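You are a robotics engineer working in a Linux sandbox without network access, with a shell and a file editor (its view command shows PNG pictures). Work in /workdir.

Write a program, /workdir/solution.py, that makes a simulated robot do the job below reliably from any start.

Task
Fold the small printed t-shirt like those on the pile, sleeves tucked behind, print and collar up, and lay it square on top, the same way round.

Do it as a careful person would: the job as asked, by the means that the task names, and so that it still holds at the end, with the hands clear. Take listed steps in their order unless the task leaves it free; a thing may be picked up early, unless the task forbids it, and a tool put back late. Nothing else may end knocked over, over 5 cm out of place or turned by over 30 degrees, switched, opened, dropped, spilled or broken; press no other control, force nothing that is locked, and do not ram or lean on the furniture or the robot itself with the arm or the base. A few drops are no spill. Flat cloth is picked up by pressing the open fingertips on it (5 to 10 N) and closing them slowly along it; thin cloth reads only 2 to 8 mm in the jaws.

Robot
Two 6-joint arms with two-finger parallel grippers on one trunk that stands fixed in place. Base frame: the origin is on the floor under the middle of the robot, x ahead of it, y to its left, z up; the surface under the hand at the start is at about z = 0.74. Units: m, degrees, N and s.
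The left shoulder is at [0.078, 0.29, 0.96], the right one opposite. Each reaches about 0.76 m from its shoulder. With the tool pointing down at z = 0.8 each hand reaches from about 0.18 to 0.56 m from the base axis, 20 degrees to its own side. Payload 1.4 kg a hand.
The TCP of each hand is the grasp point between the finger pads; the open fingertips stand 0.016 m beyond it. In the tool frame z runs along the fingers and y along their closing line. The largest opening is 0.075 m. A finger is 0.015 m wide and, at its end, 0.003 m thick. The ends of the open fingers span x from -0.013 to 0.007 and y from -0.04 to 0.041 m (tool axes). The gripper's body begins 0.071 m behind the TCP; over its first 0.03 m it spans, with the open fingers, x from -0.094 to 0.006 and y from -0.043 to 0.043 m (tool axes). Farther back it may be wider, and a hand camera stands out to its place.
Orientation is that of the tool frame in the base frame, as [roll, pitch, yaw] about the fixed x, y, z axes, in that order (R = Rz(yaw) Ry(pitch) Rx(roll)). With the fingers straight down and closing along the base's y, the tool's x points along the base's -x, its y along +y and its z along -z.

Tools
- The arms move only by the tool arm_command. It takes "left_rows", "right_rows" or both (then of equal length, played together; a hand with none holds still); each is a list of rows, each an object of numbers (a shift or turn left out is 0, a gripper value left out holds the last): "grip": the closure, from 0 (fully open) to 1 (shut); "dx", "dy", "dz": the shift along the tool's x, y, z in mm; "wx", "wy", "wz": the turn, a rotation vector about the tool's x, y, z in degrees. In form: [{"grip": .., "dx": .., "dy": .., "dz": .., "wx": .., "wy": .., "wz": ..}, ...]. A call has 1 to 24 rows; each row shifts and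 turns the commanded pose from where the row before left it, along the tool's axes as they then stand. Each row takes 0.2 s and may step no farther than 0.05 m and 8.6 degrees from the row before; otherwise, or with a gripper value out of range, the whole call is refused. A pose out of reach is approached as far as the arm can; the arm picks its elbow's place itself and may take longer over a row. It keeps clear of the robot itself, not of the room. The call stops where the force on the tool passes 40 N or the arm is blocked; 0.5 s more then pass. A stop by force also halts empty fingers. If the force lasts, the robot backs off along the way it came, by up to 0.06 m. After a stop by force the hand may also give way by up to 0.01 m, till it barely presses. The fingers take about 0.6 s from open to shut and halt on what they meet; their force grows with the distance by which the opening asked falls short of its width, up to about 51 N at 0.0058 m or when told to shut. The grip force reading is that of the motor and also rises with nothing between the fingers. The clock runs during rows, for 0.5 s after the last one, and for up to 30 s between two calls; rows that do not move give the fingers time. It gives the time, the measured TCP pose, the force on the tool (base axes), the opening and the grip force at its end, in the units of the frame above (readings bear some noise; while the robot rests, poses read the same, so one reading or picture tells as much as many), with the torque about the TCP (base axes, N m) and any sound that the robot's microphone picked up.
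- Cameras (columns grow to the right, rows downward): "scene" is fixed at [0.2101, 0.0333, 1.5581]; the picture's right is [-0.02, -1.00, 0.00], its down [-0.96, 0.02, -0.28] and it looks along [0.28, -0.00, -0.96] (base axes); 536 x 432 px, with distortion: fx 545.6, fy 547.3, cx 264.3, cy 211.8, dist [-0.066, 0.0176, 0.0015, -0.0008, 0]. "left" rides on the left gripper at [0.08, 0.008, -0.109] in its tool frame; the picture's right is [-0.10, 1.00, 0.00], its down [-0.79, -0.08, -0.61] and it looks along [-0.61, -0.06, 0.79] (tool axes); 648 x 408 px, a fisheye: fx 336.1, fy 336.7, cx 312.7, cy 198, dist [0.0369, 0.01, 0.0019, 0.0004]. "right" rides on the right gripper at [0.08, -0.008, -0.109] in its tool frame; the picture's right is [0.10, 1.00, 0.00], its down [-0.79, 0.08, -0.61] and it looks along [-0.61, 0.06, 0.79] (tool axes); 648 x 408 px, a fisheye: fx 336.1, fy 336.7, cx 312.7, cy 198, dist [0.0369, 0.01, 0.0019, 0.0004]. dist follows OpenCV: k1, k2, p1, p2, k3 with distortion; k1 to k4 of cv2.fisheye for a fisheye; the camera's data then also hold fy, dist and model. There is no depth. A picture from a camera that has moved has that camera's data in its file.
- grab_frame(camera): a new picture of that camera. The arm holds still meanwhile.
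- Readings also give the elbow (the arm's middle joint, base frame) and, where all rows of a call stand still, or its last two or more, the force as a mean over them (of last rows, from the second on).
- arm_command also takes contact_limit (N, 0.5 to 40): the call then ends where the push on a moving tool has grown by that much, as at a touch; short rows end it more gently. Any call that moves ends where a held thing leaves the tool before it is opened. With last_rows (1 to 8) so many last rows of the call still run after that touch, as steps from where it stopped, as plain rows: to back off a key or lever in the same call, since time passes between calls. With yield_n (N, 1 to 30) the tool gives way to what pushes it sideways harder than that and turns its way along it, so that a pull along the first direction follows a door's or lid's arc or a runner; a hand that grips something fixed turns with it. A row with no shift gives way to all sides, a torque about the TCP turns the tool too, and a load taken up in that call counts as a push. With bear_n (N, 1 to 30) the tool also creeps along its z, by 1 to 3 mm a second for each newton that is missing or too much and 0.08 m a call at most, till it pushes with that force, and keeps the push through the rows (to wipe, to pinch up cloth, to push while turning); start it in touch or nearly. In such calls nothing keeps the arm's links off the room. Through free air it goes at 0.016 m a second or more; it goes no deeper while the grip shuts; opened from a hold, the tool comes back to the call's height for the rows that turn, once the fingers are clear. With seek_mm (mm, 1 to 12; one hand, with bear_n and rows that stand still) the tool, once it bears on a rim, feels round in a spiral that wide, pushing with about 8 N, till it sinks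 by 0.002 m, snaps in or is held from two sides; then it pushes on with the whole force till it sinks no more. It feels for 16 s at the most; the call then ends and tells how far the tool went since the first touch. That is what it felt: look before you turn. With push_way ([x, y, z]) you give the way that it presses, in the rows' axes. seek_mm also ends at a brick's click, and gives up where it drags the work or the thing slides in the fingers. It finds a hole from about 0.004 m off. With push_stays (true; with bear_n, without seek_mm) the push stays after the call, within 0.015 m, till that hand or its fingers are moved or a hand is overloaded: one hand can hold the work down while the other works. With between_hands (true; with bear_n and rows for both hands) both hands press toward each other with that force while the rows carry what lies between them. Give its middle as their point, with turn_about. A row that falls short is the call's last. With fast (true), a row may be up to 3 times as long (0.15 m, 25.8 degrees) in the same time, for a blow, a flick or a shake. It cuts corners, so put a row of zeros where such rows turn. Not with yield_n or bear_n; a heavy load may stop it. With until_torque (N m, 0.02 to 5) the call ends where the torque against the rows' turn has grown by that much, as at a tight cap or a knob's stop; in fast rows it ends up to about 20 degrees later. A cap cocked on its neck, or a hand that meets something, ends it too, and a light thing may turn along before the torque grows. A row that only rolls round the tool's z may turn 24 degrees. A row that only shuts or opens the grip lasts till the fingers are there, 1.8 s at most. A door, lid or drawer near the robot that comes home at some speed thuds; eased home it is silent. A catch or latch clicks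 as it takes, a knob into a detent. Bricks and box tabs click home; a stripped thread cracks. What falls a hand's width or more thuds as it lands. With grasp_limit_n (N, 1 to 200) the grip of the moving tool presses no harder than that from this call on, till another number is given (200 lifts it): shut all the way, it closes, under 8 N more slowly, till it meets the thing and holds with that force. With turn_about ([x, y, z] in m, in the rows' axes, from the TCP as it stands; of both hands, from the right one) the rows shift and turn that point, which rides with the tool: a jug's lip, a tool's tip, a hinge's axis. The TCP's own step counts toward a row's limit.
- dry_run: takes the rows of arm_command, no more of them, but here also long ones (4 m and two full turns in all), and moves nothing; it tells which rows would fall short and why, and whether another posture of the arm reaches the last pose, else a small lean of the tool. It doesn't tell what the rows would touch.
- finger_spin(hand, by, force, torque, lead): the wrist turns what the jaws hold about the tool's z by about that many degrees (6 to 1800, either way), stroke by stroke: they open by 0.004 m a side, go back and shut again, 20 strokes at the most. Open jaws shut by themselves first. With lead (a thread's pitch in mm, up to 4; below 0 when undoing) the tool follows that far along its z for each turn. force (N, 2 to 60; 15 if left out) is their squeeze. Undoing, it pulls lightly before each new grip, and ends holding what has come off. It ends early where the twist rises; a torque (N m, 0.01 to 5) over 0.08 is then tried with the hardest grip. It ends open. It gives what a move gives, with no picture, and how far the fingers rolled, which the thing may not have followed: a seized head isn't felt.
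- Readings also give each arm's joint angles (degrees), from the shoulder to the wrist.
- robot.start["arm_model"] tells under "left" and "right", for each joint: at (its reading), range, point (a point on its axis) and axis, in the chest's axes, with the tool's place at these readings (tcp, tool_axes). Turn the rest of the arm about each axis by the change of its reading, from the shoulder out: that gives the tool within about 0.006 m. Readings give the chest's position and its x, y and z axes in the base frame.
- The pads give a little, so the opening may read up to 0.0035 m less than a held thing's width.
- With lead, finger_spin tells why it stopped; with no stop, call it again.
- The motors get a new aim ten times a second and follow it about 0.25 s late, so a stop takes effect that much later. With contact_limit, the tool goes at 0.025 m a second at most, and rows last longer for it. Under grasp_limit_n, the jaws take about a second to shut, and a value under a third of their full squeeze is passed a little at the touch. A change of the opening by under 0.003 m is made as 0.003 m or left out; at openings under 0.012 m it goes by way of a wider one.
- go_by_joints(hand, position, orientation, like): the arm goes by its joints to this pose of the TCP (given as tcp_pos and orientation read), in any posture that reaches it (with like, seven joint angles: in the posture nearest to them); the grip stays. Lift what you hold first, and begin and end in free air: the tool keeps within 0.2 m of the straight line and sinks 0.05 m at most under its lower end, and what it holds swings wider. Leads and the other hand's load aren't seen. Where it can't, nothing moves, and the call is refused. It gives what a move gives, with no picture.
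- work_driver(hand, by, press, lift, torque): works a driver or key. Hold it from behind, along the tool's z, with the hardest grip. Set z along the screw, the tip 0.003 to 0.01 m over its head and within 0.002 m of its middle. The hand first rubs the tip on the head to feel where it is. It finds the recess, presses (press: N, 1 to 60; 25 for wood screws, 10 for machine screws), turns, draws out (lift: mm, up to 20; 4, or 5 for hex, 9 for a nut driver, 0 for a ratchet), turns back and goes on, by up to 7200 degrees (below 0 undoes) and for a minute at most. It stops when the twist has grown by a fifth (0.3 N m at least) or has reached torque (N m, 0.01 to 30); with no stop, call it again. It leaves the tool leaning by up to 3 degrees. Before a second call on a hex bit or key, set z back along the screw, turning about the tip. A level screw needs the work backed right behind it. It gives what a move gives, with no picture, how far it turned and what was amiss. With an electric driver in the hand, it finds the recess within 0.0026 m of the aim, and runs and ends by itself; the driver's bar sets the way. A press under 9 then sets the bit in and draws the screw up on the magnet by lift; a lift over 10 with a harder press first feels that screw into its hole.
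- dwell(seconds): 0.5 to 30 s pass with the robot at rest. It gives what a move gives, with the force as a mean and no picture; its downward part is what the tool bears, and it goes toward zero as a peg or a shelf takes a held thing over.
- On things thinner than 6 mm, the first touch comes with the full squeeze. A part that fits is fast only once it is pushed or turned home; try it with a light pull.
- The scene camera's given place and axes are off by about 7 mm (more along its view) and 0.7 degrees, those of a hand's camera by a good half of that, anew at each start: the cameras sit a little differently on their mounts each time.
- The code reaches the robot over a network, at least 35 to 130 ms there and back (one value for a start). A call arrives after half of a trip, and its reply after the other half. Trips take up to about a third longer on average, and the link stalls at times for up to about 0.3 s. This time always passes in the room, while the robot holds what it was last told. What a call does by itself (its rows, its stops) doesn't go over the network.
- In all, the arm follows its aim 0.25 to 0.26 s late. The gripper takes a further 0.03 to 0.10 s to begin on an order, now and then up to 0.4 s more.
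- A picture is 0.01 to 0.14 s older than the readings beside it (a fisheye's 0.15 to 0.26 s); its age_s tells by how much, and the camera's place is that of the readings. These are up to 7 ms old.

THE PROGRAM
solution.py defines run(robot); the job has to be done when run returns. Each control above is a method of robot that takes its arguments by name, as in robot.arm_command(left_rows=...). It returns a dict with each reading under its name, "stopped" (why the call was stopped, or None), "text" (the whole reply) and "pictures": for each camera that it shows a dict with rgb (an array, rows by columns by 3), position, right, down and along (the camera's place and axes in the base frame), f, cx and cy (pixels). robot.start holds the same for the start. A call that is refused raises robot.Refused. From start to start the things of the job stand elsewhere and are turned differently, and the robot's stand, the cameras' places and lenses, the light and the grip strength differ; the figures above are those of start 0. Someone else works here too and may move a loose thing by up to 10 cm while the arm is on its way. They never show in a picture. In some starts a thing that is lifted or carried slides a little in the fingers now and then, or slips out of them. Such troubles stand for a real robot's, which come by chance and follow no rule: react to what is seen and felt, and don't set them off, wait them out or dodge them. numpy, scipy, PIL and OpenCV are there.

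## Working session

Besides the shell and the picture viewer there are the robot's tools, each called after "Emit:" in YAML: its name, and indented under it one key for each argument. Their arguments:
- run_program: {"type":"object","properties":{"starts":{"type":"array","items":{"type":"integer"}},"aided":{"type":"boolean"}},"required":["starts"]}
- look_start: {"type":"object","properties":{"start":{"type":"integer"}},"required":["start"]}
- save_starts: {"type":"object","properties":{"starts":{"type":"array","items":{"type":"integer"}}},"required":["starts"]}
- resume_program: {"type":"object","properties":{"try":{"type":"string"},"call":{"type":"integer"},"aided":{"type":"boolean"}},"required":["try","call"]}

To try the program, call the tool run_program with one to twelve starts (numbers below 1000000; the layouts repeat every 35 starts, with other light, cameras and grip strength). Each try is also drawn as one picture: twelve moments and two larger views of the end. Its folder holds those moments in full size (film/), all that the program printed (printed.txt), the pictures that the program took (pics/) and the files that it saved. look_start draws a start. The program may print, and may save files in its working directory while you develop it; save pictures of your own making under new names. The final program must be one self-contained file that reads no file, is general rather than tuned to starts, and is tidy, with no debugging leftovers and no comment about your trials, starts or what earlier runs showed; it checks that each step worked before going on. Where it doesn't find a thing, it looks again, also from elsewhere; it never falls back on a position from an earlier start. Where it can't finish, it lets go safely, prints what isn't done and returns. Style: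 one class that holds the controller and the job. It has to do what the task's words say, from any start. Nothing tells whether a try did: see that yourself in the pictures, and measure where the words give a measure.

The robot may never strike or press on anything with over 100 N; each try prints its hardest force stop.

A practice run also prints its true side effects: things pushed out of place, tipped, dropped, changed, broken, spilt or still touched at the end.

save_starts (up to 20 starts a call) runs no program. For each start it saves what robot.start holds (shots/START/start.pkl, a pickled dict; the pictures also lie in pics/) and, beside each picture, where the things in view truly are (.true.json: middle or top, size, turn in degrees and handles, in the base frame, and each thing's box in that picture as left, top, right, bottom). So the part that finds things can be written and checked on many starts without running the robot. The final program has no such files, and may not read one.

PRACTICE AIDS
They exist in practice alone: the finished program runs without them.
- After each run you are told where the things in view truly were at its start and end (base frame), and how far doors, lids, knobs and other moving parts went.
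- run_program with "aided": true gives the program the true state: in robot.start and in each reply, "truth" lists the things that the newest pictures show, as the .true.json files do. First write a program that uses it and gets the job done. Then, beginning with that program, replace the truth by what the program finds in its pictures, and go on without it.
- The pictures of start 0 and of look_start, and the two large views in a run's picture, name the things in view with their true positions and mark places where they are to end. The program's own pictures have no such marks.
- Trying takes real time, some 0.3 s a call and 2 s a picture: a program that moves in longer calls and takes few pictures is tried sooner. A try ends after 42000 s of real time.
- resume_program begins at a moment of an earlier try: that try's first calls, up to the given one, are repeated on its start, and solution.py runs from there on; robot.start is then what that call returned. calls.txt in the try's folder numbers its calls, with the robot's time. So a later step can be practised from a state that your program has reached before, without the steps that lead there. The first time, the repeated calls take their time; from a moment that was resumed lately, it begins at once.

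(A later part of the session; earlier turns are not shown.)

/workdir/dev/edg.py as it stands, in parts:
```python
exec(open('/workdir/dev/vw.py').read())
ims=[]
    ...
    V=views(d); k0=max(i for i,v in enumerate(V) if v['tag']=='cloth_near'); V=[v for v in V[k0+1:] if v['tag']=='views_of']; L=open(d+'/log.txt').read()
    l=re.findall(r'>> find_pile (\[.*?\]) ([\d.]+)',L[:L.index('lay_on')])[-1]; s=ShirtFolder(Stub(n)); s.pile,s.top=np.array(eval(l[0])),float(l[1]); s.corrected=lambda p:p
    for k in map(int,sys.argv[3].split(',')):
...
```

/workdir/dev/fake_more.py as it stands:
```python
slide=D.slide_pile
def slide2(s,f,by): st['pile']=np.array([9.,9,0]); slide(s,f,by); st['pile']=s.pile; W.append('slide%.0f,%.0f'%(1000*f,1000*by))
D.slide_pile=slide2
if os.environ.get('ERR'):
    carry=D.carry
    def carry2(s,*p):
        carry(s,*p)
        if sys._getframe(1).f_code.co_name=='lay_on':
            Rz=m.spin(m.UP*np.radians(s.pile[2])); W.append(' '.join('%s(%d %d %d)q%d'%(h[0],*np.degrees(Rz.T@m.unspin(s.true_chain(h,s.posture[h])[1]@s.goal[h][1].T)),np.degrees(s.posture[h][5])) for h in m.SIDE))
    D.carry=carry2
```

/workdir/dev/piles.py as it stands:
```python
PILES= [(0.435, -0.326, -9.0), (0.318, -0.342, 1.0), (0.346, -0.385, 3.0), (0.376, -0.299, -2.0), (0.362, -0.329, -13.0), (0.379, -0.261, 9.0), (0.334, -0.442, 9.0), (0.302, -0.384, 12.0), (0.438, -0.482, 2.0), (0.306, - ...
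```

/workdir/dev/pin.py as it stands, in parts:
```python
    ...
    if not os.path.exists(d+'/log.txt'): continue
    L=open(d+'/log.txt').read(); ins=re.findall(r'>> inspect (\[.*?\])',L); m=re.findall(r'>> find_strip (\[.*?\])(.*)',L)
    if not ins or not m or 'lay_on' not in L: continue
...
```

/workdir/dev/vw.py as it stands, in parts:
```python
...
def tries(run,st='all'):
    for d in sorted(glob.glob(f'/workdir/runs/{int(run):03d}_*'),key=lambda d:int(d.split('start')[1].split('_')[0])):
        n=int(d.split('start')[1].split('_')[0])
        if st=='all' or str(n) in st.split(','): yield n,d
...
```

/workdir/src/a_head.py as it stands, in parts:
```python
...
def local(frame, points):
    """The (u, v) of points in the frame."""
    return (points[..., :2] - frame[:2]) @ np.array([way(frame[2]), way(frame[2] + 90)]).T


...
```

```bash
cd /workdir && cat dev/fake.py; cat runs/037_start585/log.txt | sed -n '/find_strip/,$p' | cut -c1-220 | head -70
```

```text
# kinematic stand-in for the robot, with rendered pictures: checks rows, clearances and the flow
import sys,pickle,json,os,numpy as np,importlib.util,time,cv2
sys.path.insert(0,'/workdir/dev')
from scipy.spatial.transform import Rotation as Rot
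exec(open('/workdir/dev/piles.py').read()); import builtins
import coll; S,B=pickle.load(open('/workdir/dev/coll.pkl','rb'))
class Fake:
    class Refused(Exception): pass
    def __init__(s,i):
        s.start=pickle.load(open(f'/workdir/shots/{i%35}/start.pkl','rb')); T={}
        for c in ('scene','left','right'):
            for t in json.load(open(f'/workdir/shots/{i%35}/pics/000_{c}.true.json'))['things']: T[(t['name'],tuple(t['centre']))]=t
        s.truth=list(T.values()); s.now=dict(s.start); s.now['text']=''; s.now['stopped']=None
        s.P={h:(np.array(s.now[h+'_tcp_pos']),Rot.from_euler('xyz',s.now[h+'_orientation'],degrees=True).as_matrix()) for h in('left','right')}
    def arm_command(s,left_rows=None,right_rows=None,**k):
        n=0
        for h,rows in(('left',left_rows),('right',right_rows)):
            if not rows: continue
            assert len(rows)<=24; n=len(rows); p,R=s.P[h]
            for r in rows:
                d=np.array([r.get(a,0) for a in('dx','dy','dz')])/1000; w=np.array([r.get(a,0) for a in('wx','wy','wz')])
                assert np.linalg.norm(d)<=0.05 and np.linalg.norm(w)<=8.6,(d,w)
                p=p+R@d; R=R@Rot.from_rotvec(np.radians(w)).as_matrix()
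                if 'grip' in r: assert 0<=r['grip']<=1; s.now[h+'_opening']=max(0.005,0.075*(1-r['grip']))
            s.P[h]=(p,R); s.now[h+'_tcp_pos']=p.tolist(); s.now[h+'_orientation']=Rot.from_matrix(R).as_euler('xyz',degrees=True).tolist()
            s.now[h+'_joint angles']=np.insert(np.degrees(s.c.posture[h]),2,0).tolist()
        s.now['time']=round(s.now['time']+0.2*n+0.5,1); return dict(s.now)
    def grab_frame(s,camera): return dict(pictures={camera:s.start['pictures'][camera]})
def one(i):
    d=f'/tmp/fake/start{i}'; os.system(f'rm -rf {d}; mkdir -p {d}'); os.chdir(d)
    sp=importlib.util.spec_from_file_location('sol','/workdir/solution.py'); m=importlib.util.module_from_spec(sp); sp.loader.exec_module(m)
    f=Fake(i); T=[t for t in f.truth if t['name'].startswith('small')][0]; D=m.Dev
    a=m.heading_of(np.array(T['neck'][:2])-T['centre'][:2]); st=dict(shirt=np.r_[T['centre'][:2]-0.231*m.way(a),a],pile=np.array(PILES[i%35]))
    arms={h:coll.Arm(f.start['arm_model'][h]) for h in m.SIDE}; Q=[]; W=[]; E=[]
    init,aim,send,pull=D.__init__,D.aim,D.send,D.pull_closer
    def init2(s,r): init(s,r); f.c=s
    def aim2(s,h,tip,axes,press):
        r=aim(s,h,tip,axes,press); Q.append([coll.frames(arms[x],s.posture[x],m.SIDE[x]) for x in m.SIDE])
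        p,R,_=s.true_chain(h,s.posture[h]); E.append((np.linalg.norm(p-tip),np.degrees(np.linalg.norm(m.unspin(R@axes.T))),h[0])); return r
    def send2(s,rows,**k):
        if Q:
            F=np.array(Q); g=coll.gap(F[:,0],F[:,1],S); b=np.minimum(coll.body(F[:,0],S,B),coll.body(F[:,1],S,B)); z=min((coll.centres(F[:,i],S)[:,16:,2]-S[16:,3]).min() for i in (0,1))-0.74
            C=np.concatenate([coll.centres(F[:,i],S) for i in (0,1)],1); S2=np.r_[S,S]; k2=np.r_[np.arange(24)>15,np.arange(24)>15]; pg=(np.maximum(m.beyond_edges(st['pile'],C),C[...,2]-0.802)-S2[:,3])[:,k2].min()
            e=max(E); w=[t%v for t,v,bad in(('arm%.0f',g.min()*1000,g.min()<0.012),('pile%.0f',pg*1000,pg<0.008),('body%.0f',b.min()*1000,b.min()<0.006),('z%.0f',z*1000,z<0.008),('short%s%.0f',(e[2],e[0]*1000),e[0]>0.006),('turn%.0f',max(x[1] for x in E),max(x[1] for x in E)>TURN)) if bad]
            if w: W.append('%s@%.0f '%(m.caller(),s.reading['time'])+','.join(w))
        Q.clear(); E.clear(); return send(s,rows,**k)
    def pull2(s,shirt,by): pull(s,shirt,by); st['shirt']=m.shifted(shirt,-by); W.append('pull%.0f'%(by*1000))
    def find_shirt(s): s.errors[m.THING][:3]=st['shirt']; return st['shirt']
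    def measure(s,p,top): list(s.views_of(st['pile'],0.802)); s.pile,s.top=st['pile'],0.802; return True
    def find_pile(s,shirt): s.measure_pile(0,0)
    D.__init__,D.aim,D.send,D.pull_closer,D.find_shirt,D.measure_pile,D.find_pile=init2,aim2,send2,pull2,find_shirt,measure,find_pile
    D.align=lambda *a,**k:True; D.find_tucked=lambda s,F,side:F; D.find_strip=lambda s,F:F; D.widths=np.zeros(3); D.look_at_top=lambda s:(list(s.views_of(s.pile,s.top+0.02)),setattr(s,'mark',s.pile),(s.pile,s.pile[None,:2]))[2]
    if os.path.exists('/workdir/dev/fake_more.py'): exec(open('/workdir/dev/fake_more.py').read(),dict(globals(),**locals()))
    t=time.time(); m.run(f); return ' '.join(map(str,(i,'cpu %.0f'%(time.time()-t),'sim',f.now['time'],'; '.join(W))))
TURN=float(os.environ.get('TURN',99))
if __name__=='__main__':
    import multiprocessing as mp
    with mp.Pool(2) as p:
        for l in p.imap(one,list(map(int,sys.argv[1:])) or range(35)): print(l)
>> find_strip [0.2321, -0.0048, 20.7483] [180.0, 179.0, 180.0, 181.0, 180.0, 178.0]
look_at    t=128.4 r=1887 n12 | 0.293 0.417 1.000 e(-7 -3 0) Fz1 o75.0 | 0.344 -0.399 0.938 e(-6 4 3) Fz-1 o75.0
   align True [0.3581, -0.4038, -1.7837, 0.7914]
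look_at    t=131.6 r=1896 n11 | 0.292 0.417 1.000 e(-8 -3 0) Fz2 o75.0 | 0.330 -0.394 0.933 e(-7 -1 0) Fz-1 o75.0
   align True [0.3586, -0.4018, -1.656, 0.7928]
look_at    t=135.3 r=1907 n14 | 0.292 0.417 1.000 e(-8 -3 0) Fz1 o75.0 | 0.363 -0.397 0.932 e(6 -3 -3) Fz1 o75.0
   align True [0.3585, -0.4012, -1.3294, 0.7935]
views_of   t=138.6 r=1917 n12 | 0.292 0.416 1.000 e(-8 -4 0) Fz1 o75.0 | 0.296 -0.419 1.005 e(-4 1 5) Fz2 o75.0
>> measure_pile [0.3585, -0.4012, -1.3294] 0.804
>> find_pile [0.3585, -0.4012, -1.3294] 0.804
slide_pile t=143.6 r=1928 n22 | 0.292 0.416 1.000 e(-8 -4 0) Fz2 o75.0 | 0.343 -0.519 0.750 e(3 -4 -1) Fz0 o75.0
slide_pile t=148.1 r=1950 n19 | 0.292 0.416 0.999 e(-8 -4 -1) Fz1 o75.0 | 0.342 -0.467 0.936 e(0 3 1) Fz-1 o75.0
look_at    t=150.1 r=1955 n7 | 0.292 0.416 0.999 e(-8 -4 -1) Fz-0 o75.0 | 0.349 -0.359 0.939 e(-7 3 4) Fz-1 o75.0
   align True [0.3606, -0.347, -0.79, 0.7923]
look_at    t=153.0 r=1963 n10 | 0.291 0.416 0.999 e(-9 -4 -1) Fz1 o75.0 | 0.334 -0.353 0.935 e(-6 -2 1) Fz-0 o75.0
   align True [0.361, -0.3467, -0.5162, 0.7936]
look_at    t=156.8 r=1975 n14 | 0.291 0.416 0.999 e(-9 -4 -1) Fz-0 o75.0 | 0.363 -0.350 0.933 e(5 -1 -3) Fz0 o75.0
   align True [0.3608, -0.3464, -0.6383, 0.7934]
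views_of   t=160.1 r=1985 n12 | 0.291 0.416 0.999 e(-9 -4 -1) Fz0 o75.0 | 0.293 -0.418 1.003 e(-7 2 3) Fz-0 o75.0
>> measure_pile [0.3608, -0.3464, -0.6383] 0.8039
>> find_pile [0.3608, -0.3464, -0.6383] 0.8039
>> find_strip [0.2324, -0.005, 20.8253] [180.0, 179.0, 179.0, 181.0, 180.0, 178.0]
pinch_fold t=165.1 r=1998 n20 | 0.397 0.153 0.891 e(3 1 -1) Fz1 o75.0 | 0.452 -0.017 0.894 e(-5 -2 2) Fz-1 o75.0
press_on   t=166.7 r=2010 n5 | 0.406 0.117 0.759 e(-2 2 -3) Fz1 o48.1 | 0.442 0.026 0.762 e(-1 3 0) Fz-0 o47.5
press_on   t=167.7 r=2063 n2 | 0.414 0.113 0.748 e(6 -1 6) Fz5 o48.1 | 0.445 0.028 0.749 e(2 5 7) Fz7 o47.5
press_on   t=168.7 r=2127 n2 | 0.412 0.115 0.746 e(4 1 0) Fz8 o47.9 | 0.443 0.026 0.748 e(0 3 1) Fz8 o47.5
close      t=170.9 r=2286 n1 | 0.408 0.114 0.745 e(0 0 -1) Fz10 o3.8 | 0.437 0.022 0.746 e(-6 -1 0) Fz13 o5.7
pinch_fold t=171.8 r=2343 n1 | 0.408 0.114 0.745 e(0 0 -1) Fz10 o21.4 | 0.437 0.022 0.747 e(-6 -1 0) Fz11 o5.7
press_on   t=173.5 r=2468 n5 | 0.404 0.127 0.759 e(1 2 -3) Fz1 o48.5 | 0.437 0.022 0.747 e(-6 -1 0) Fz10 o5.7
press_on   t=175.1 r=2575 n2 | 0.413 0.121 0.749 e(9 -4 7) Fz5 o47.7 | 0.437 0.021 0.747 e(-6 -1 0) Fz10 o5.7
press_on   t=176.1 r=2653 n2 | 0.410 0.124 0.747 e(6 -1 0) Fz7 o47.5 | 0.437 0.021 0.747 e(-6 -1 0) Fz9 o5.7
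close      t=178.0 r=2797 n1 | 0.405 0.123 0.746 e(1 -2 -1) Fz11 o3.8 | 0.437 0.021 0.747 e(-6 -1 0) Fz10 o5.7
pinch_fold t=179.0 r=2855 n1 | 0.406 0.123 0.746 e(2 -2 -1) Fz10 o21.4 | 0.437 0.021 0.747 e(-6 -1 0) Fz10 o5.7
press_on   t=180.7 r=2964 n5 | 0.409 0.110 0.759 e(-2 3 -3) Fz-1 o48.5 | 0.437 0.021 0.747 e(-6 -1 0) Fz11 o5.7
press_on   t=181.7 r=3034 n2 | 0.418 0.106 0.748 e(7 -1 6) Fz3 o48.5 | 0.437 0.021 0.747 e(-5 -1 0) Fz10 o5.7
press_on   t=182.6 r=3106 n2 | 0.416 0.109 0.747 e(5 2 0) Fz8 o48.3 | 0.437 0.021 0.747 e(-5 -1 0) Fz10 o5.7
close      t=184.8 r=3264 n1 | 0.415 0.109 0.746 e(4 2 0) Fz10 o4.6 | 0.437 0.021 0.747 e(-5 -1 0) Fz11 o5.5
lay_on     t=188.6 r=3543 n14 | 0.437 0.050 1.065 e(-49 354 -2) Fz-1 o4.6 | 0.461 -0.039 1.068 e(-28 361 1) Fz1 o5.5
lay_on     t=191.8 r=3694 n13 | 0.480 -0.305 1.076 e(-6 -1 9) Fz-0 o4.6 | 0.478 -0.392 1.064 e(-11 8 -3) Fz-2 o5.3
lay_on     t=194.4 r=3825 n9 | 0.368 -0.304 0.904 e(101 -3 75) Fz0 o4.4 | 0.360 -0.392 0.922 e(90 5 93) Fz0 o5.0
lay_on     t=196.6 r=3930 n8 | 0.279 -0.304 0.834 e(12 -3 6) Fz-1 o4.4 | 0.274 -0.394 0.828 e(3 3 -1) Fz0 o5.0
release    t=197.6 r=3972 n1 | 0.273 -0.304 0.832 e(6 -3 3) Fz-1 o21.6 | 0.272 -0.402 0.826 e(2 -5 -3) Fz0 o22.1
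release    t=202.6 r=4042 n21 | 0.293 0.421 0.998 e(-7 1 -2) Fz-1 o74.3 | 0.293 -0.417 1.000 e(-7 3 0) Fz-1 o75.0
look_at    t=205.4 r=4049 n11 | 0.292 0.422 0.998 e(-8 2 -2) Fz-1 o74.3 | 0.346 -0.347 0.959 e(-5 2 3) Fz1 o75.0
look_at    t=208.3 r=4059 n11 | 0.292 0.423 0.998 e(-8 3 -2) Fz-0 o74.3 | 0.327 -0.341 0.956 e(-7 -1 2) Fz-0 o75.0
look_at    t=211.9 r=4070 n14 | 0.292 0.423 0.999 e(-8 3 -1) Fz-2 o74.3 | 0.349 -0.344 0.957 e(-9 -4 0) Fz0 o75.0
views_of   t=215.2 r=4080 n12 | 0.292 0.423 0.999 e(-8 3 -1) Fz-1 o74.3 | 0.289 -0.416 1.000 e(-11 4 0) Fz-2 o75.0
>> inspect [-0.009, 0.0139, 8.7183, 0.002, 0.0299]
press_top  t=216.8 r=4085 n4 | 0.292 0.423 0.999 e(-8 3 -1) Fz-0 o74.3 | 0.362 -0.344 0.912 e(2 3 -5) Fz2 o19.9
press_top  t=221.3 r=4287 n19 | 0.293 0.423 0.999 e(-7 3 -1) Fz-1 o74.3 | 0.428 -0.417 0.872 e(-2 3 -1) Fz-1 o19.9
press_top  t=222.5 r=4302 n3 | 0.293 0.423 0.999 e(-7 3 -1) Fz-1 o74.3 | 0.352 -0.342 0.920 e(-8 5 2) Fz0 o19.9
look_at    t=225.7 r=4310 n13 | 0.293 0.424 0.999 e(-7 4 -1) Fz-2 o74.3 | 0.347 -0.347 0.957 e(-4 2 1) Fz0 o75.0
look_at    t=228.7 r=4318 n11 | 0.293 0.424 0.999 e(-7 4 -1) Fz-1 o74.3 | 0.325 -0.341 0.954 e(-9 -1 1) Fz-0 o75.0
look_at    t=232.3 r=4328 n14 | 0.293 0.424 0.999 e(-7 4 -1) Fz-0 o74.3 | 0.349 -0.344 0.958 e(-8 -4 2) Fz0 o75.0
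views_of   t=235.5 r=4337 n12 | 0.293 0.424 1.000 e(-7 4 0) Fz-0 o74.3 | 0.290 -0.417 1.001 e(-10 3 1) Fz-1 o75.0
>> inspect [-0.0008, -0.0043, -0.0338, 0.0087, 0.0026]
press_top  t=237.2 r=4342 n4 | 0.293 0.424 1.000 e(-7 4 0) Fz-1 o74.3 | 0.365 -0.344 0.914 e(4 3 -4) Fz1 o20.4
press_top  t=240.5 r=4411 n13 | 0.293 0.424 0.999 e(-7 4 -1) Fz-1 o74.3 | 0.429 -0.404 0.874 e(-1 1 1) Fz-0 o20.4
press_top  t=241.7 r=4414 n3 | 0.293 0.424 0.999 e(-7 4 -1) Fz0 o74.3 | 0.353 -0.344 0.919 e(-8 2 1) Fz1 o20.4
look_at    t=245.0 r=4422 n13 | 0.294 0.424 1.000 e(-6 4 0) Fz0 o74.3 | 0.347 -0.349 0.957 e(-4 1 1) Fz0 o75.0
look_at    t=247.9 r=4431 n11 | 0.294 0.424 1.000 e(-6 4 0) Fz0 o74.3 | 0.325 -0.342 0.955 e(-8 -2 1) Fz0 o75.0
look_at    t=251.5 r=4440 n14 | 0.294 0.424 1.000 e(-6 4 0) Fz-2 o74.3 | 0.350 -0.344 0.958 e(-8 -4 2) Fz1 o75.0
views_of   t=254.6 r=4449 n12 | 0.293 0.424 1.000 e(-7 4 0) Fz-0 o74.3 | 0.291 -0.417 1.002 e(-9 3 2) Fz-0 o75.0
>> inspect [0.0004, -0.0048, 0.9827, 0.0087, 0.0032]
press_top  t=256.2 r=4453 n4 | 0.293 0.424 1.000 e(-7 4 0) Fz-0 o74.3 | 0.363 -0.345 0.916 e(3 2 -1) Fz1 o44.9
press_top  t=259.0 r=4496 n11 | 0.294 0.424 1.000 e(-6 4 0) Fz-0 o74.3 | 0.282 -0.392 0.875 e(1 -1 2) Fz-1 o44.9
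press_top  t=261.8 r=4551 n11 | 0.294 0.425 1.000 e(-6 5 0) Fz-0 o74.3 | 0.282 -0.299 0.874 e(1 2 2) Fz-0 o44.9
press_top  t=264.6 r=4602 n11 | 0.294 0.425 1.000 e(-6 5 0) Fz-0 o74.3 | 0.326 -0.392 0.877 e(2 -1 4) Fz-2 o44.9
press_top  t=267.4 r=4654 n11 | 0.293 0.425 1.000 e(-7 5 0) Fz0 o74.3 | 0.327 -0.297 0.876 e(2 4 3) Fz-2 o44.9
press_top  t=270.3 r=4705 n11 | 0.293 0.425 1.000 e(-7 5 0) Fz-1 o74.3 | 0.367 -0.392 0.875 e(1 0 2) Fz0 o44.9
```

```bash
cd /workdir && python3 dev/pin.py 30 31 32 37 38 2>&1 | cut -c1-190 | tail -70; python3 dev/skew.py 30 31 32 37 38 2>&1 | tail -64
```

```text
32 162 L22 fr 4.5/4.2                    [182, 179, 175, 177, 177, 161]       top 48 neck (84 23 2) hem (69 55 4) (80 -26 6)
38 531 L 6 fr 4.5/5.6                    [174, 174, 169, 165, 158, 156]       top 276 neck (134 11 62) hem (79 27 59) (115 -60 58)
32  22 L22 fr 4.8/5.8                    [173, 168, 168, 171, 170, 161]       top 42 neck (96 3 2) hem (68 46 5) (88 -35 5)
37 534 L 9 fr 4.8/5.5                    [176, 176, 175, 174, 168, 165]       top 40 neck (93 0 2) hem (72 32 12) (81 -42 10)
38 592 L32 fr 4.8/5.3                    [176, 172, 172, 168, 160, 156]       top 282 neck (147 16 72) hem (88 45 62) (118 -48 48)
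37 579 L19 fr 4.9/5.7                    [177, 175, 175, 172, 170, 166]       top 45 neck (104 -1 6) hem (66 6 12) (72 -33 10)
37 531 L 6 fr 5.0/5.6                    [188, 185, 184, 181, 175, 169]       top 42 neck (95 -7 2) hem (60 14 6) (60 -81 9)
37 592 L32 fr 5.0/4.5                    [185, 181, 182, 178, 168, 162]       top 43 neck (105 4 8) hem (71 8 22) (65 -73 12)
38 590 L30 fr 5.3/5.3                    [166, 165, 170, 173, 170, 168]       top 272 neck (163 14 67) hem (80 -11 67) (122 -52 44)
32  92 L22 fr 5.4/5.4                    [178, 178, 175, 174, 170, 163]       top 47 neck (101 8 2) hem (59 34 20) (74 -34 13)
37 576 L16 fr 5.5/5.2                    [187, 184, 181, 179, 173, 167]       top 43 neck (100 1 2) hem (45 27 10) (78 -62 10)
37 590 L30 fr 5.5/5.3                    [166, 168, 168, 170, 171, 174]       top 42 neck (98 -13 2) hem (60 22 4) (68 -60 7)
38 579 L19 fr 5.5/5.5                    [172, 171, 173, 172, 169, 167]       top 284 neck (174 1 77) hem (84 -6 74) (129 -20 62)
32 127 L22 fr 5.7/4.7                    [175, 175, 175, 174, 169, 167]       top 48 neck (101 17 10) hem (62 43 6) (61 -32 11)
32  57 L22 fr 5.8/5.3                    [178, 172, 172, 171, 167, 166]       top 51 neck (97 4 13) hem (61 11 14) (60 -23 23)
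32 512 L22 fr 5.8/5.5                    [177, 174, 171, 173, 172, 171]       top 49 neck (90 18 5) hem (73 27 11) (69 -55 23)
38 585 L25 FL 3.2/5.9 3.2/5.9 5.9/5.9    [185, 186, 185, 180, 171, 173]       top 290 neck (153 32 107) hem (105 11 51) (128 -21 62)
37 571 L11 FL 3.4/5.4 4.8/5.4            [171, 172, 176, 177, 177, 178]       top 42 neck (89 36 3) hem (42 103 -17) (48 -27 10)
37 585 L25 FL 3.8/5.7 3.8/5.7 4.6/5.5    [180, 179, 179, 181, 180, 178]       top 49 neck (78 24 21) hem (89 12 5) (67 -28 18)
38 583 L23 FL 3.8/5.7 3.4/5.7 5.7/5.7    [176, 171, 172, 171, 165, 164]       top 278 neck (159 27 112) hem (94 11 34) (150 -25 65)
37 570 L10 FL 4.7/3.9 4.7/5.1            [186, 188, 185, 179, 172, 173]       top 42 neck (93 4 2) hem (75 46 22) (66 -12 20)
38 571 L11 FL 4.8/4.4                    [173, 171, 171, 172, 167, 165]       top 282 neck (125 4 74) hem (102 40 51) (127 -19 74)
37 583 L23 FL 4.9/4.9                    [186, 178, 176, 173, 170, 168]       top 46 neck (101 21 9) hem (50 42 13) (49 7 25)
38 574 L14 FL 5.0/5.6                    [181, 174, 172, 169, 162, 164]       top 280 neck (153 33 80) hem (106 19 55) (137 -3 72)
37 580 L20 FL 5.1/5.5                    [169, 164, 168, 171, 169, 167]       top 50 neck (96 30 2) hem (75 68 4) (59 -13 10)
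38 568 L 8 FL 5.1/5.6                    [178, 172, 168, 166, 161, 158]       top 276 neck (170 16 66) hem (88 28 55) (128 4 68)
38 570 L10 FL 5.1/5.9                    [180, 177, 178, 178, 175, 170]       top 284 neck (155 51 80) hem (127 2 60) (129 -23 71)
38 580 L20 FL 5.1/5.5                    [174, 169, 166, 167, 163, 162]       top 272 neck (132 -3 72) hem (100 30 49) (130 -6 53)
38 593 L33 FL 5.2/5.8                    [164, 161, 162, 165, 164, 164]       top 280 neck (171 18 65) hem (89 9 56) (136 -6 83)
37 574 L14 FL 5.5/5.6                    [171, 165, 166, 166, 168, 169]       top 41 neck (104 5 2) hem (76 48 10) (83 -35 10)
Traceback (most recent call last):
  File "/workdir/dev/skew.py", line 5, in <module>
    L=open(d+'/log.txt').read(); ins=re.findall(r'>> inspect (\[.*?\])',L)
      ~~~~^^^^^^^^^^^^^^
FileNotFoundError: [Errno 2] No such file or directory: '/workdir/runs/030_start500/log.txt'
```

```bash
cd /workdir && cat dev/piles.py; ls runs | cut -c1-3 | uniq -c | tail -16 | tr '\n' ' '; for r in 25 26 27 28 29 30 31 32; do ls runs/0${r}_*/log.txt 2>/dev/null | wc -l; done | tr '\n' ' '; python3 dev/skew.py 28 29 32 37 2>&1 | tail -64
```

```text
PILES= [(0.435, -0.326, -9.0), (0.318, -0.342, 1.0), (0.346, -0.385, 3.0), (0.376, -0.299, -2.0), (0.362, -0.329, -13.0), (0.379, -0.261, 9.0), (0.334, -0.442, 9.0), (0.302, -0.384, 12.0), (0.438, -0.482, 2.0), (0.306, -0.301, 3.0), (0.35, -0.481, -4.0), (0.34, -0.43, -2.0), (0.345, -0.372, 13.0), (0.378, -0.337, 10.0), (0.423, -0.48, 4.0), (0.308, -0.38, -5.0), (0.351, -0.365, -9.0), (0.415, -0.333, 5.0), (0.288, -0.271, 3.0), (0.371, -0.412, -17.0), (0.437, -0.429, -4.0), (0.297, -0.36, 2.0), (0.472, -0.33, -4.0), (0.327, -0.398, -8.0), (0.301, -0.376, -5.0), (0.362, -0.406, -2.0), (0.294, -0.379, -2.0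), (0.366, -0.329, 2.0), (0.292, -0.339, 5.0), (0.307, -0.353, -13.0), (0.374, -0.389, 11.0), (0.398, -0.325, -1.0), (0.306, -0.345, 3.0), (0.319, -0.464, -4.0), (0.312, -0.337, 6.0)]
      1 020      12 021      12 022       1 025       1 026       1 027      12 028      12 029      12 030      12 031       6 032      12 033      12 034       1 036      12 037      12 038 1 1 1 12 12 0 0 6   off   lay    dz   dz0 rollL rollR  pitL  pitR  yawL  yawR   pvL   pvR   lvL   lvR    np    oL    oR  dist pileh striph    px   run     n
  -17     6     7     2    45     1   -77   -42   -97    65   441  -355    51   -43     1   5.2   5.5   722    12   -18   320    28     6
  -15    30     9     5    45     8    -6   -31     5   -15    47   -50    51   -46     1   5.5   5.3   742    12   -20   367    37   590
   -5    22     0    -4    48    10   -18   -33    14    -7    47   -47    46   -47     1   5.1   4.5   730    -3   -19   474    29    22
   -5     0     7     4    47    13   -18   -20    14    -6    48   -50    46   -48     1   5.4   5.8   725    -7   -19   443    29     0
   -4     0     5     5    27    24   -91   -45   -87    67   384  -396    45   -49     1   4.9   4.4   727    -8   -21   443    28    35
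   -4     6     9     5    39     6    -4   -27     2   -18    47   -51    50   -44     1   5.0   5.6   729    11   -20   323    37   531
   -4    22    -5     5    32    14   -90   -52   -86    71   359  -443    42   -46     1   5.5   5.5   730    -2   -17   472    28    57
   -3    24     9     2    42     7   -86   -41   -91    67   403  -392    46   -45     1   5.3   5.6   739    -4   -18   302    28    24
   -0    22    -1     1    47    12   -18   -32    15    -6    45   -49    49   -48     1   4.2   5.4   732    -4   -19   473    29    92
   -0    22     1    -4    42    18   -12   -22     9    -9    47   -51    50   -51     1   4.8   5.8   697    -3   -18   437    32    22
   -0    14     5     1    44    18    -8   -28     6   -15    45   -48    48   -45     1   5.5   5.6   734     7    18   400    37   574
    1     4    10     8    48    13   -18   -19    15    -9    49   -51    48   -49     1   5.5   5.2   738   -12   -19   360    29     4
    1     9    11     4    30    16    -1   -18    -1   -13    46   -49    48   -47     1   4.8   5.5   647     5   -19   304    37   534
    1    32    10     5    33    12    -3   -26     1    -9    46   -48    51   -45     1   5.0   4.5   683     4   -22   300    37   592
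    1    22     4     0    42    20   -10   -21     7    -9    48   -49    46   -49     1   5.8   5.3   694    -3   -17   433    32    57
    3    19     3     1    45     9   -17   -15    14    -5    46   -50    45   -50     1   5.4   5.4   735   -16   -21   404    29    54
    3    22     6    -2    47     2   -17   -33    13    -5    46   -48    44   -48     1   5.0   5.6   728    -2   -16   474    29    57
    4    19     7     2    31    27   -95   -42   -84    70   417  -374    46   -50     1   5.0   5.6   733   -14   -19   406    28    19
    5    19     6     0    46    15   -18   -15    15    -6    46   -52    42   -51     1   4.9   5.7   738   -15   -18   408    37   579
    6    10     7     1    45    18   -10   -23     8   -15    46   -62    46   -60     2   4.7   5.1   733    -3    17   352    37   570
    6    16     5     2    46    15   -14   -20    11   -10    47   -50    48   -45     1   5.5   5.5   733    -8   -19   351    29    16
    7    16     7     7    46    15   -14   -19    12   -10    46   -50    47   -45     1   5.5   5.2   731    -9   -21   353    37   576
    7     1    12     3    44    10   -77   -42   -97    67   409  -389    50   -47     1   5.0   5.3   701     2   -18   316    28     1
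    7    19     5     1    46    14   -18   -14    15    -6    47   -49    43   -49     1   5.6   5.2   739   -16   -20   407    29    19
    8     8     8     1    59    -1   -66   -55   -61   100   399  -395    47   -43     1   5.5   5.5   740     2    18   431    28    43
    8     0    12     3    47     5   -18   -20    14    -5    48   -51    45   -48     1   5.3   5.1   725    -7   -20   442    29    35
    9    26     9     2    42     7   -81   -44   -96    69   402  -386    50   -47     1   5.5   5.2   718    -1   -19   290    28    26
   10    23     8     5    59    -3   -66   -48   -61   102   379  -412    48   -46     1   4.6   5.9   733    -6    18   332    28    23
   12     8     1     0    60    -5   -63   -54   -61   102   399  -388    47   -42     1   5.3   5.7   734     5    19   424    28     8
   12    22    -6     5    31    14   -90   -52   -86    70   358  -439    45   -46     1   5.4   5.4   729    -2   -18   471    28    22
   13    22     9    -2    43    19   -11   -22     7    -9    46   -48    45   -49     1   4.5   4.2   699    -3   -19   436    32   162
   13    23     5    -5    41    21    -7   -23     6   -13    49   -48    49   -40     1   4.9   4.9   724    -6    20   331    37   583
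   14    22     6     1    43    18   -12   -21     8    -9    49   -49    48   -49     1   5.8   5.5   701    -4   -20   435    32   512
   15    22    11    -0    42    18   -12   -20     8    -9    47   -51    46   -50     1   5.7   4.7   698    -4   -18   436    32   127
   16    22     4     0    43    18   -12   -21     9    -9    46   -48    45   -51     1   5.4   5.4   703    -4   -21   437    32    92
   22    25     6    -1    46    16   -10   -23     9   -13    49   -46    48   -44     1   4.9   5.2   727    -0    17   362    29    25
   22    20     2    -5    47    13   -15   -24    13    -9    48   -47    47   -44     1   5.1   6.1   732    -2    18   436    29    20
   29    20     9    -9    49    11   -17   -24    15    -8    50   -48    51   -48     1   5.1   5.5   734    -3    18   441    37   580
   30    25    12    -0    49    14   -12   -23    10   -12    41   -48    43   -44     3   4.6   5.5   736    -1    21   361    37   585
   30    22     0     1    47     1   -18   -34    14    -4    46   -50    46   -49     1   4.2   5.5   728    -4   -19   476    29   127
   32    13     7     4    43    10   -77   -47  -100    65   396  -385    48   -45     1   5.0   5.0   698    11   -21   374    28    13
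   32    11     5    -2    41    15    -4   -24     7   -13    60   -49    61   -45     2   4.8   5.4   721    -1    18   339    37   571
 1.00  0.17  0.02 -0.42  0.20  0.04  0.14  0.09  0.14 -0.09 -0.13  0.11  0.11  0.02  0.38 -0.27  0.03 -0.05 -0.07  0.45  0.09  0.09  0.12
```

```bash
cd /workdir && cat > dev/dz.py <<'E'
exec(open('/workdir/dev/vw.py').read())
for run in sys.argv[1:]:
  for n,d in tries(run):
    L=open(d+'/log.txt').read(); ins=re.findall(r'>> inspect (\[.*?\])',L)
    if not ins: continue
    K=L[L.rindex('>> find_strip'):].split('\n'); o=''
    strip=eval(re.findall(r'>> find_strip (\[.*?\])',L)[-1]); pile=np.array(eval(re.findall(r'>> find_pile (\[.*?\])',L[:L.index('lay_on')])[-1]))
    for l in K:
        if l.startswith(('lay_on','close')):
            P=np.array([[float(x) for x in p.split()[:3]] for p in l.split('|')[1:3]]); q=1000*local(pile,P)
            o+=' [z%4d dz%3d du%3d v%3d w%3d]'%(1000*(P[:,2].mean()-0.802),1000*(P[0,2]-P[1,2]),q[0,0]-q[1,0],q[:,1].mean(),q[0,1]-q[1,1]) if l.startswith('lay_on') and abs(q[:,1].mean())<30 else ' dz0 %3d'%(1000*(P[0,2]-P[1,2])) if l.startswith('close') else ''
    print(run,'%3d'%n,'FL' if strip[2]>0 else 'fr','off%3d'%(1000*eval(ins[0])[4]),o)
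E
python3 dev/dz.py 29 32 37 38 | cut -c1-230
```

```text
29   0 fr off -4  dz0   4 [z 262 dz  7 du  0 v -1 w 93] [z 119 dz -5 du  7 v  0 w 92] [z  31 dz 14 du  4 v  0 w 92]
29   4 fr off  0  dz0   9 [z 261 dz 10 du  0 v  0 w 96] [z 124 dz-14 du  2 v  3 w 94] [z  31 dz 14 du  6 v -1 w 97]
29  16 fr off  6  dz0   3 [z 266 dz  4 du  0 v  1 w 92] [z 115 dz-13 du  8 v  3 w 93] [z  31 dz  9 du  5 v  0 w 97]
29  19 fr off  7  dz0   0 [z 261 dz  6 du  2 v -3 w 92] [z 124 dz -7 du -3 v  0 w 94] [z  29 dz  7 du  2 v  0 w 92]
29  20 FL off 22  dz0  -6 [z 262 dz  2 du -1 v  1 w 92] [z 120 dz-18 du -1 v  3 w 90] [z  29 dz  4 du  0 v  1 w 93]
29  22 fr off -4  dz0  -4 [z 280 dz  0 du -8 v  0 w 92] [z 124 dz-12 du  3 v  2 w 94] [z  34 dz  5 du  0 v  1 w 90]
29  25 FL off 21  dz0  -1 [z 262 dz  6 du  0 v  2 w 90] [z 114 dz-15 du  3 v  4 w 92] [z  30 dz 10 du  0 v  0 w 94]
29  35 fr off  7  dz0   3 [z 262 dz 12 du  8 v -1 w 92] [z 121 dz -8 du  9 v  0 w 92] [z  30 dz  7 du  3 v  0 w 91]
29  54 fr off  2  dz0   1 [z 263 dz  2 du  0 v -2 w 94] [z 124 dz -8 du  0 v  0 w 97] [z  29 dz  6 du  2 v -1 w 95]
29  57 fr off  2  dz0  -2 [z 274 dz  4 du-12 v -1 w 91] [z 129 dz-30 du -4 v  0 w 92] [z  31 dz  8 du  2 v  0 w 92]
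29  92 fr off  0  dz0   1 [z 278 dz  0 du -6 v  0 w 96] [z 127 dz-22 du  0 v  0 w 96] [z  32 dz  5 du  2 v  0 w 94]
29 127 fr off 30  dz0   0 [z 274 dz  0 du -8 v -1 w 95] [z 127 dz-23 du  0 v  1 w 98] [z  29 dz  2 du  0 v  1 w 97]
32  22 fr off  0  dz0  -4 [z 269 dz  1 du  6 v  0 w100] [z 123 dz -4 du  7 v  1 w100] [z  30 dz  4 du  3 v  0 w 99]
32  57 fr off  1  dz0   0 [z 266 dz  4 du  1 v -1 w 94] [z 121 dz -1 du 10 v  1 w 93] [z  31 dz  9 du  2 v  0 w 90]
32  92 fr off 15  dz0   0 [z 270 dz  4 du  5 v -3 w 95] [z 129 dz -2 du  6 v  0 w 95] [z  32 dz  7 du  0 v  0 w 94]
32 127 fr off 15  dz0   0 [z 266 dz 11 du  8 v -2 w 96] [z 125 dz -3 du  7 v  0 w 96] [z  28 dz  2 du  0 v  0 w 95]
32 162 fr off 12  dz0  -2 [z 272 dz  8 du  4 v -2 w 93] [z 124 dz  3 du 11 v  0 w 93] [z  30 dz  4 du  2 v  1 w 95]
32 512 fr off 13  dz0   1 [z 268 dz  7 du  4 v  0 w 97] [z 127 dz -3 du  8 v  1 w 96] [z  31 dz  6 du  1 v  2 w 94]
37 531 fr off -3  dz0   5 [z 262 dz  8 du -6 v  2 w 93] [z 130 dz-10 du -5 v  5 w 90] [z  35 dz  6 du  1 v  3 w 91]
37 534 fr off  0  dz0   4 [z 262 dz 10 du  0 v  0 w 95] [z 115 dz -5 du  2 v  3 w 93] [z  31 dz 13 du -2 v -1 w 95]
37 570 FL off  6  dz0   0 dz0   1 [z 269 dz  6 du -3 v -7 w106] [z 113 dz-16 du  4 v -2 w105] [z  30 dz  6 du  1 v -6 w109]
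37 571 FL off 32  dz0  -1 dz0  -2 [z 266 dz  4 du  0 v  7 w105] [z 113 dz-17 du  4 v 10 w103] [z  33 dz 13 du -2 v  5 w104]
37 574 FL off  0  dz0   2 [z 263 dz  5 du -1 v  2 w 92] [z 108 dz-15 du  3 v  4 w 92] [z  32 dz 17 du  3 v  0 w 95]
37 576 fr off  6  dz0   8 [z 264 dz  7 du -2 v  0 w 92] [z 115 dz-11 du  3 v  2 w 94] [z  33 dz 11 du  3 v  0 w 96]
37 579 fr off  5  dz0   0 [z 266 dz  6 du  2 v -4 w 92] [z 125 dz -9 du -1 v  0 w 96] [z  31 dz  7 du  4 v  0 w 94]
37 580 FL off 28  dz0 -10 [z 266 dz  8 du  1 v  1 w 99] [z 119 dz-10 du  5 v  2 w 98] [z  27 dz  4 du  1 v  1 w 99]
37 583 FL off 12  dz0  -5 [z 263 dz  5 du -1 v  4 w 89] [z 110 dz-14 du  6 v  5 w 90] [z  28 dz  6 du  0 v  3 w 91]
37 585 FL off 29  dz0  -1 dz0  -1 dz0  -1 [z 268 dz 12 du  1 v  0 w 87] [z 110 dz-18 du  7 v -1 w 88] [z  28 dz  6 du  3 v -3 w 90]
37 590 fr off-14  dz0   6 [z 258 dz  8 du -7 v  2 w 96] [z 122 dz-10 du  0 v  4 w 90] [z  38 dz 17 du  6 v  1 w 85]
37 592 fr off  1  dz0   5 [z 262 dz 10 du -1 v  2 w 95] [z 112 dz -9 du  0 v  3 w 93] [z  29 dz 14 du -2 v  0 w 95]
38 531 fr off-12  dz0   6 [z 265 dz 10 du -7 v  2 w 95] [z 263 dz  6 du -7 v  1 w 95] [z 110 dz-12 du -3 v  4 w 92] [z  34 dz 11 du -1 v  0 w 93]
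38 568 FL off -5  dz0  -1 [z 262 dz  2 du -2 v  2 w 91] [z 265 dz  6 du -1 v  2 w 91] [z 106 dz-20 du  7 v  1 w 96] [z  28 dz -2 du  3 v -1 w 97]
38 570 FL off 29  dz0   2 [z 267 dz  5 du  0 v  0 w 89] [z 267 dz  2 du  0 v  0 w 90] [z 115 dz-24 du  7 v  3 w 89] [z  33 dz  2 du  5 v  0 w 91]
38 571 FL off 14  dz0  -4 [z 266 dz  6 du  0 v  0 w 96] [z 267 dz  5 du  0 v  0 w 96] [z 114 dz-23 du  5 v  3 w 91] [z  36 dz  9 du  1 v -1 w 96]
38 574 FL off  7  dz0   1 [z 263 dz  1 du  2 v  4 w 91] [z 268 dz -8 du -1 v  3 w 91] [z 113 dz-19 du  6 v  4 w 91] [z  34 dz  5 du  5 v  0 w 92]
38 579 fr off  6  dz0   0 [z 266 dz  3 du  0 v -3 w 91] [z 260 dz -8 du  1 v -3 w 91] [z 122 dz-14 du -4 v  0 w 94] [z  29 dz  4 du  3 v -1 w 92]
38 580 FL off -3  dz0  -7 [z 259 dz  9 du  5 v  2 w 95] [z 261 dz -2 du  0 v  2 w 96] [z 124 dz-10 du  3 v  2 w 97] [z  30 dz  2 du  7 v  0 w 98]
38 583 FL off 25  dz0  -5 dz0  -5 dz0  -5 [z 264 dz  0 du  0 v  0 w 88] [z 264 dz  0 du  0 v  0 w 88] [z 111 dz-28 du  9 v  1 w 87] [z  28 dz -6 du  6 v -3 w 91]
38 585 FL off 30  dz0  -3 dz0  -3 dz0  -1 [z 268 dz 12 du  0 v  0 w 84] [z 267 dz 10 du  0 v  0 w 84] [z 111 dz-27 du  5 v  0 w 84] [z  31 dz  2 du  8 v -3 w 88]
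38 590 fr off-19  dz0   4 [z 261 dz  6 du -5 v  3 w 94] [z 262 dz  4 du -6 v  2 w 95] [z 121 dz-17 du  0 v  5 w 90] [z  37 dz 13 du  7 v  1 w 87]
38 592 fr off  0  dz0   5 [z 266 dz 16 du -2 v  3 w 94] [z 260 dz  4 du  0 v  1 w 95] [z 112 dz-13 du  0 v  4 w 89] [z  30 dz 14 du -2 v -1 w 96]
38 593 FL off 11  dz0   7 [z 262 dz  6 du -2 v  3 w 92] [z 266 dz  4 du -2 v  2 w 90] [z 118 dz-23 du  4 v  5 w 86] [z  33 dz  1 du  1 v  1 w 93]
```

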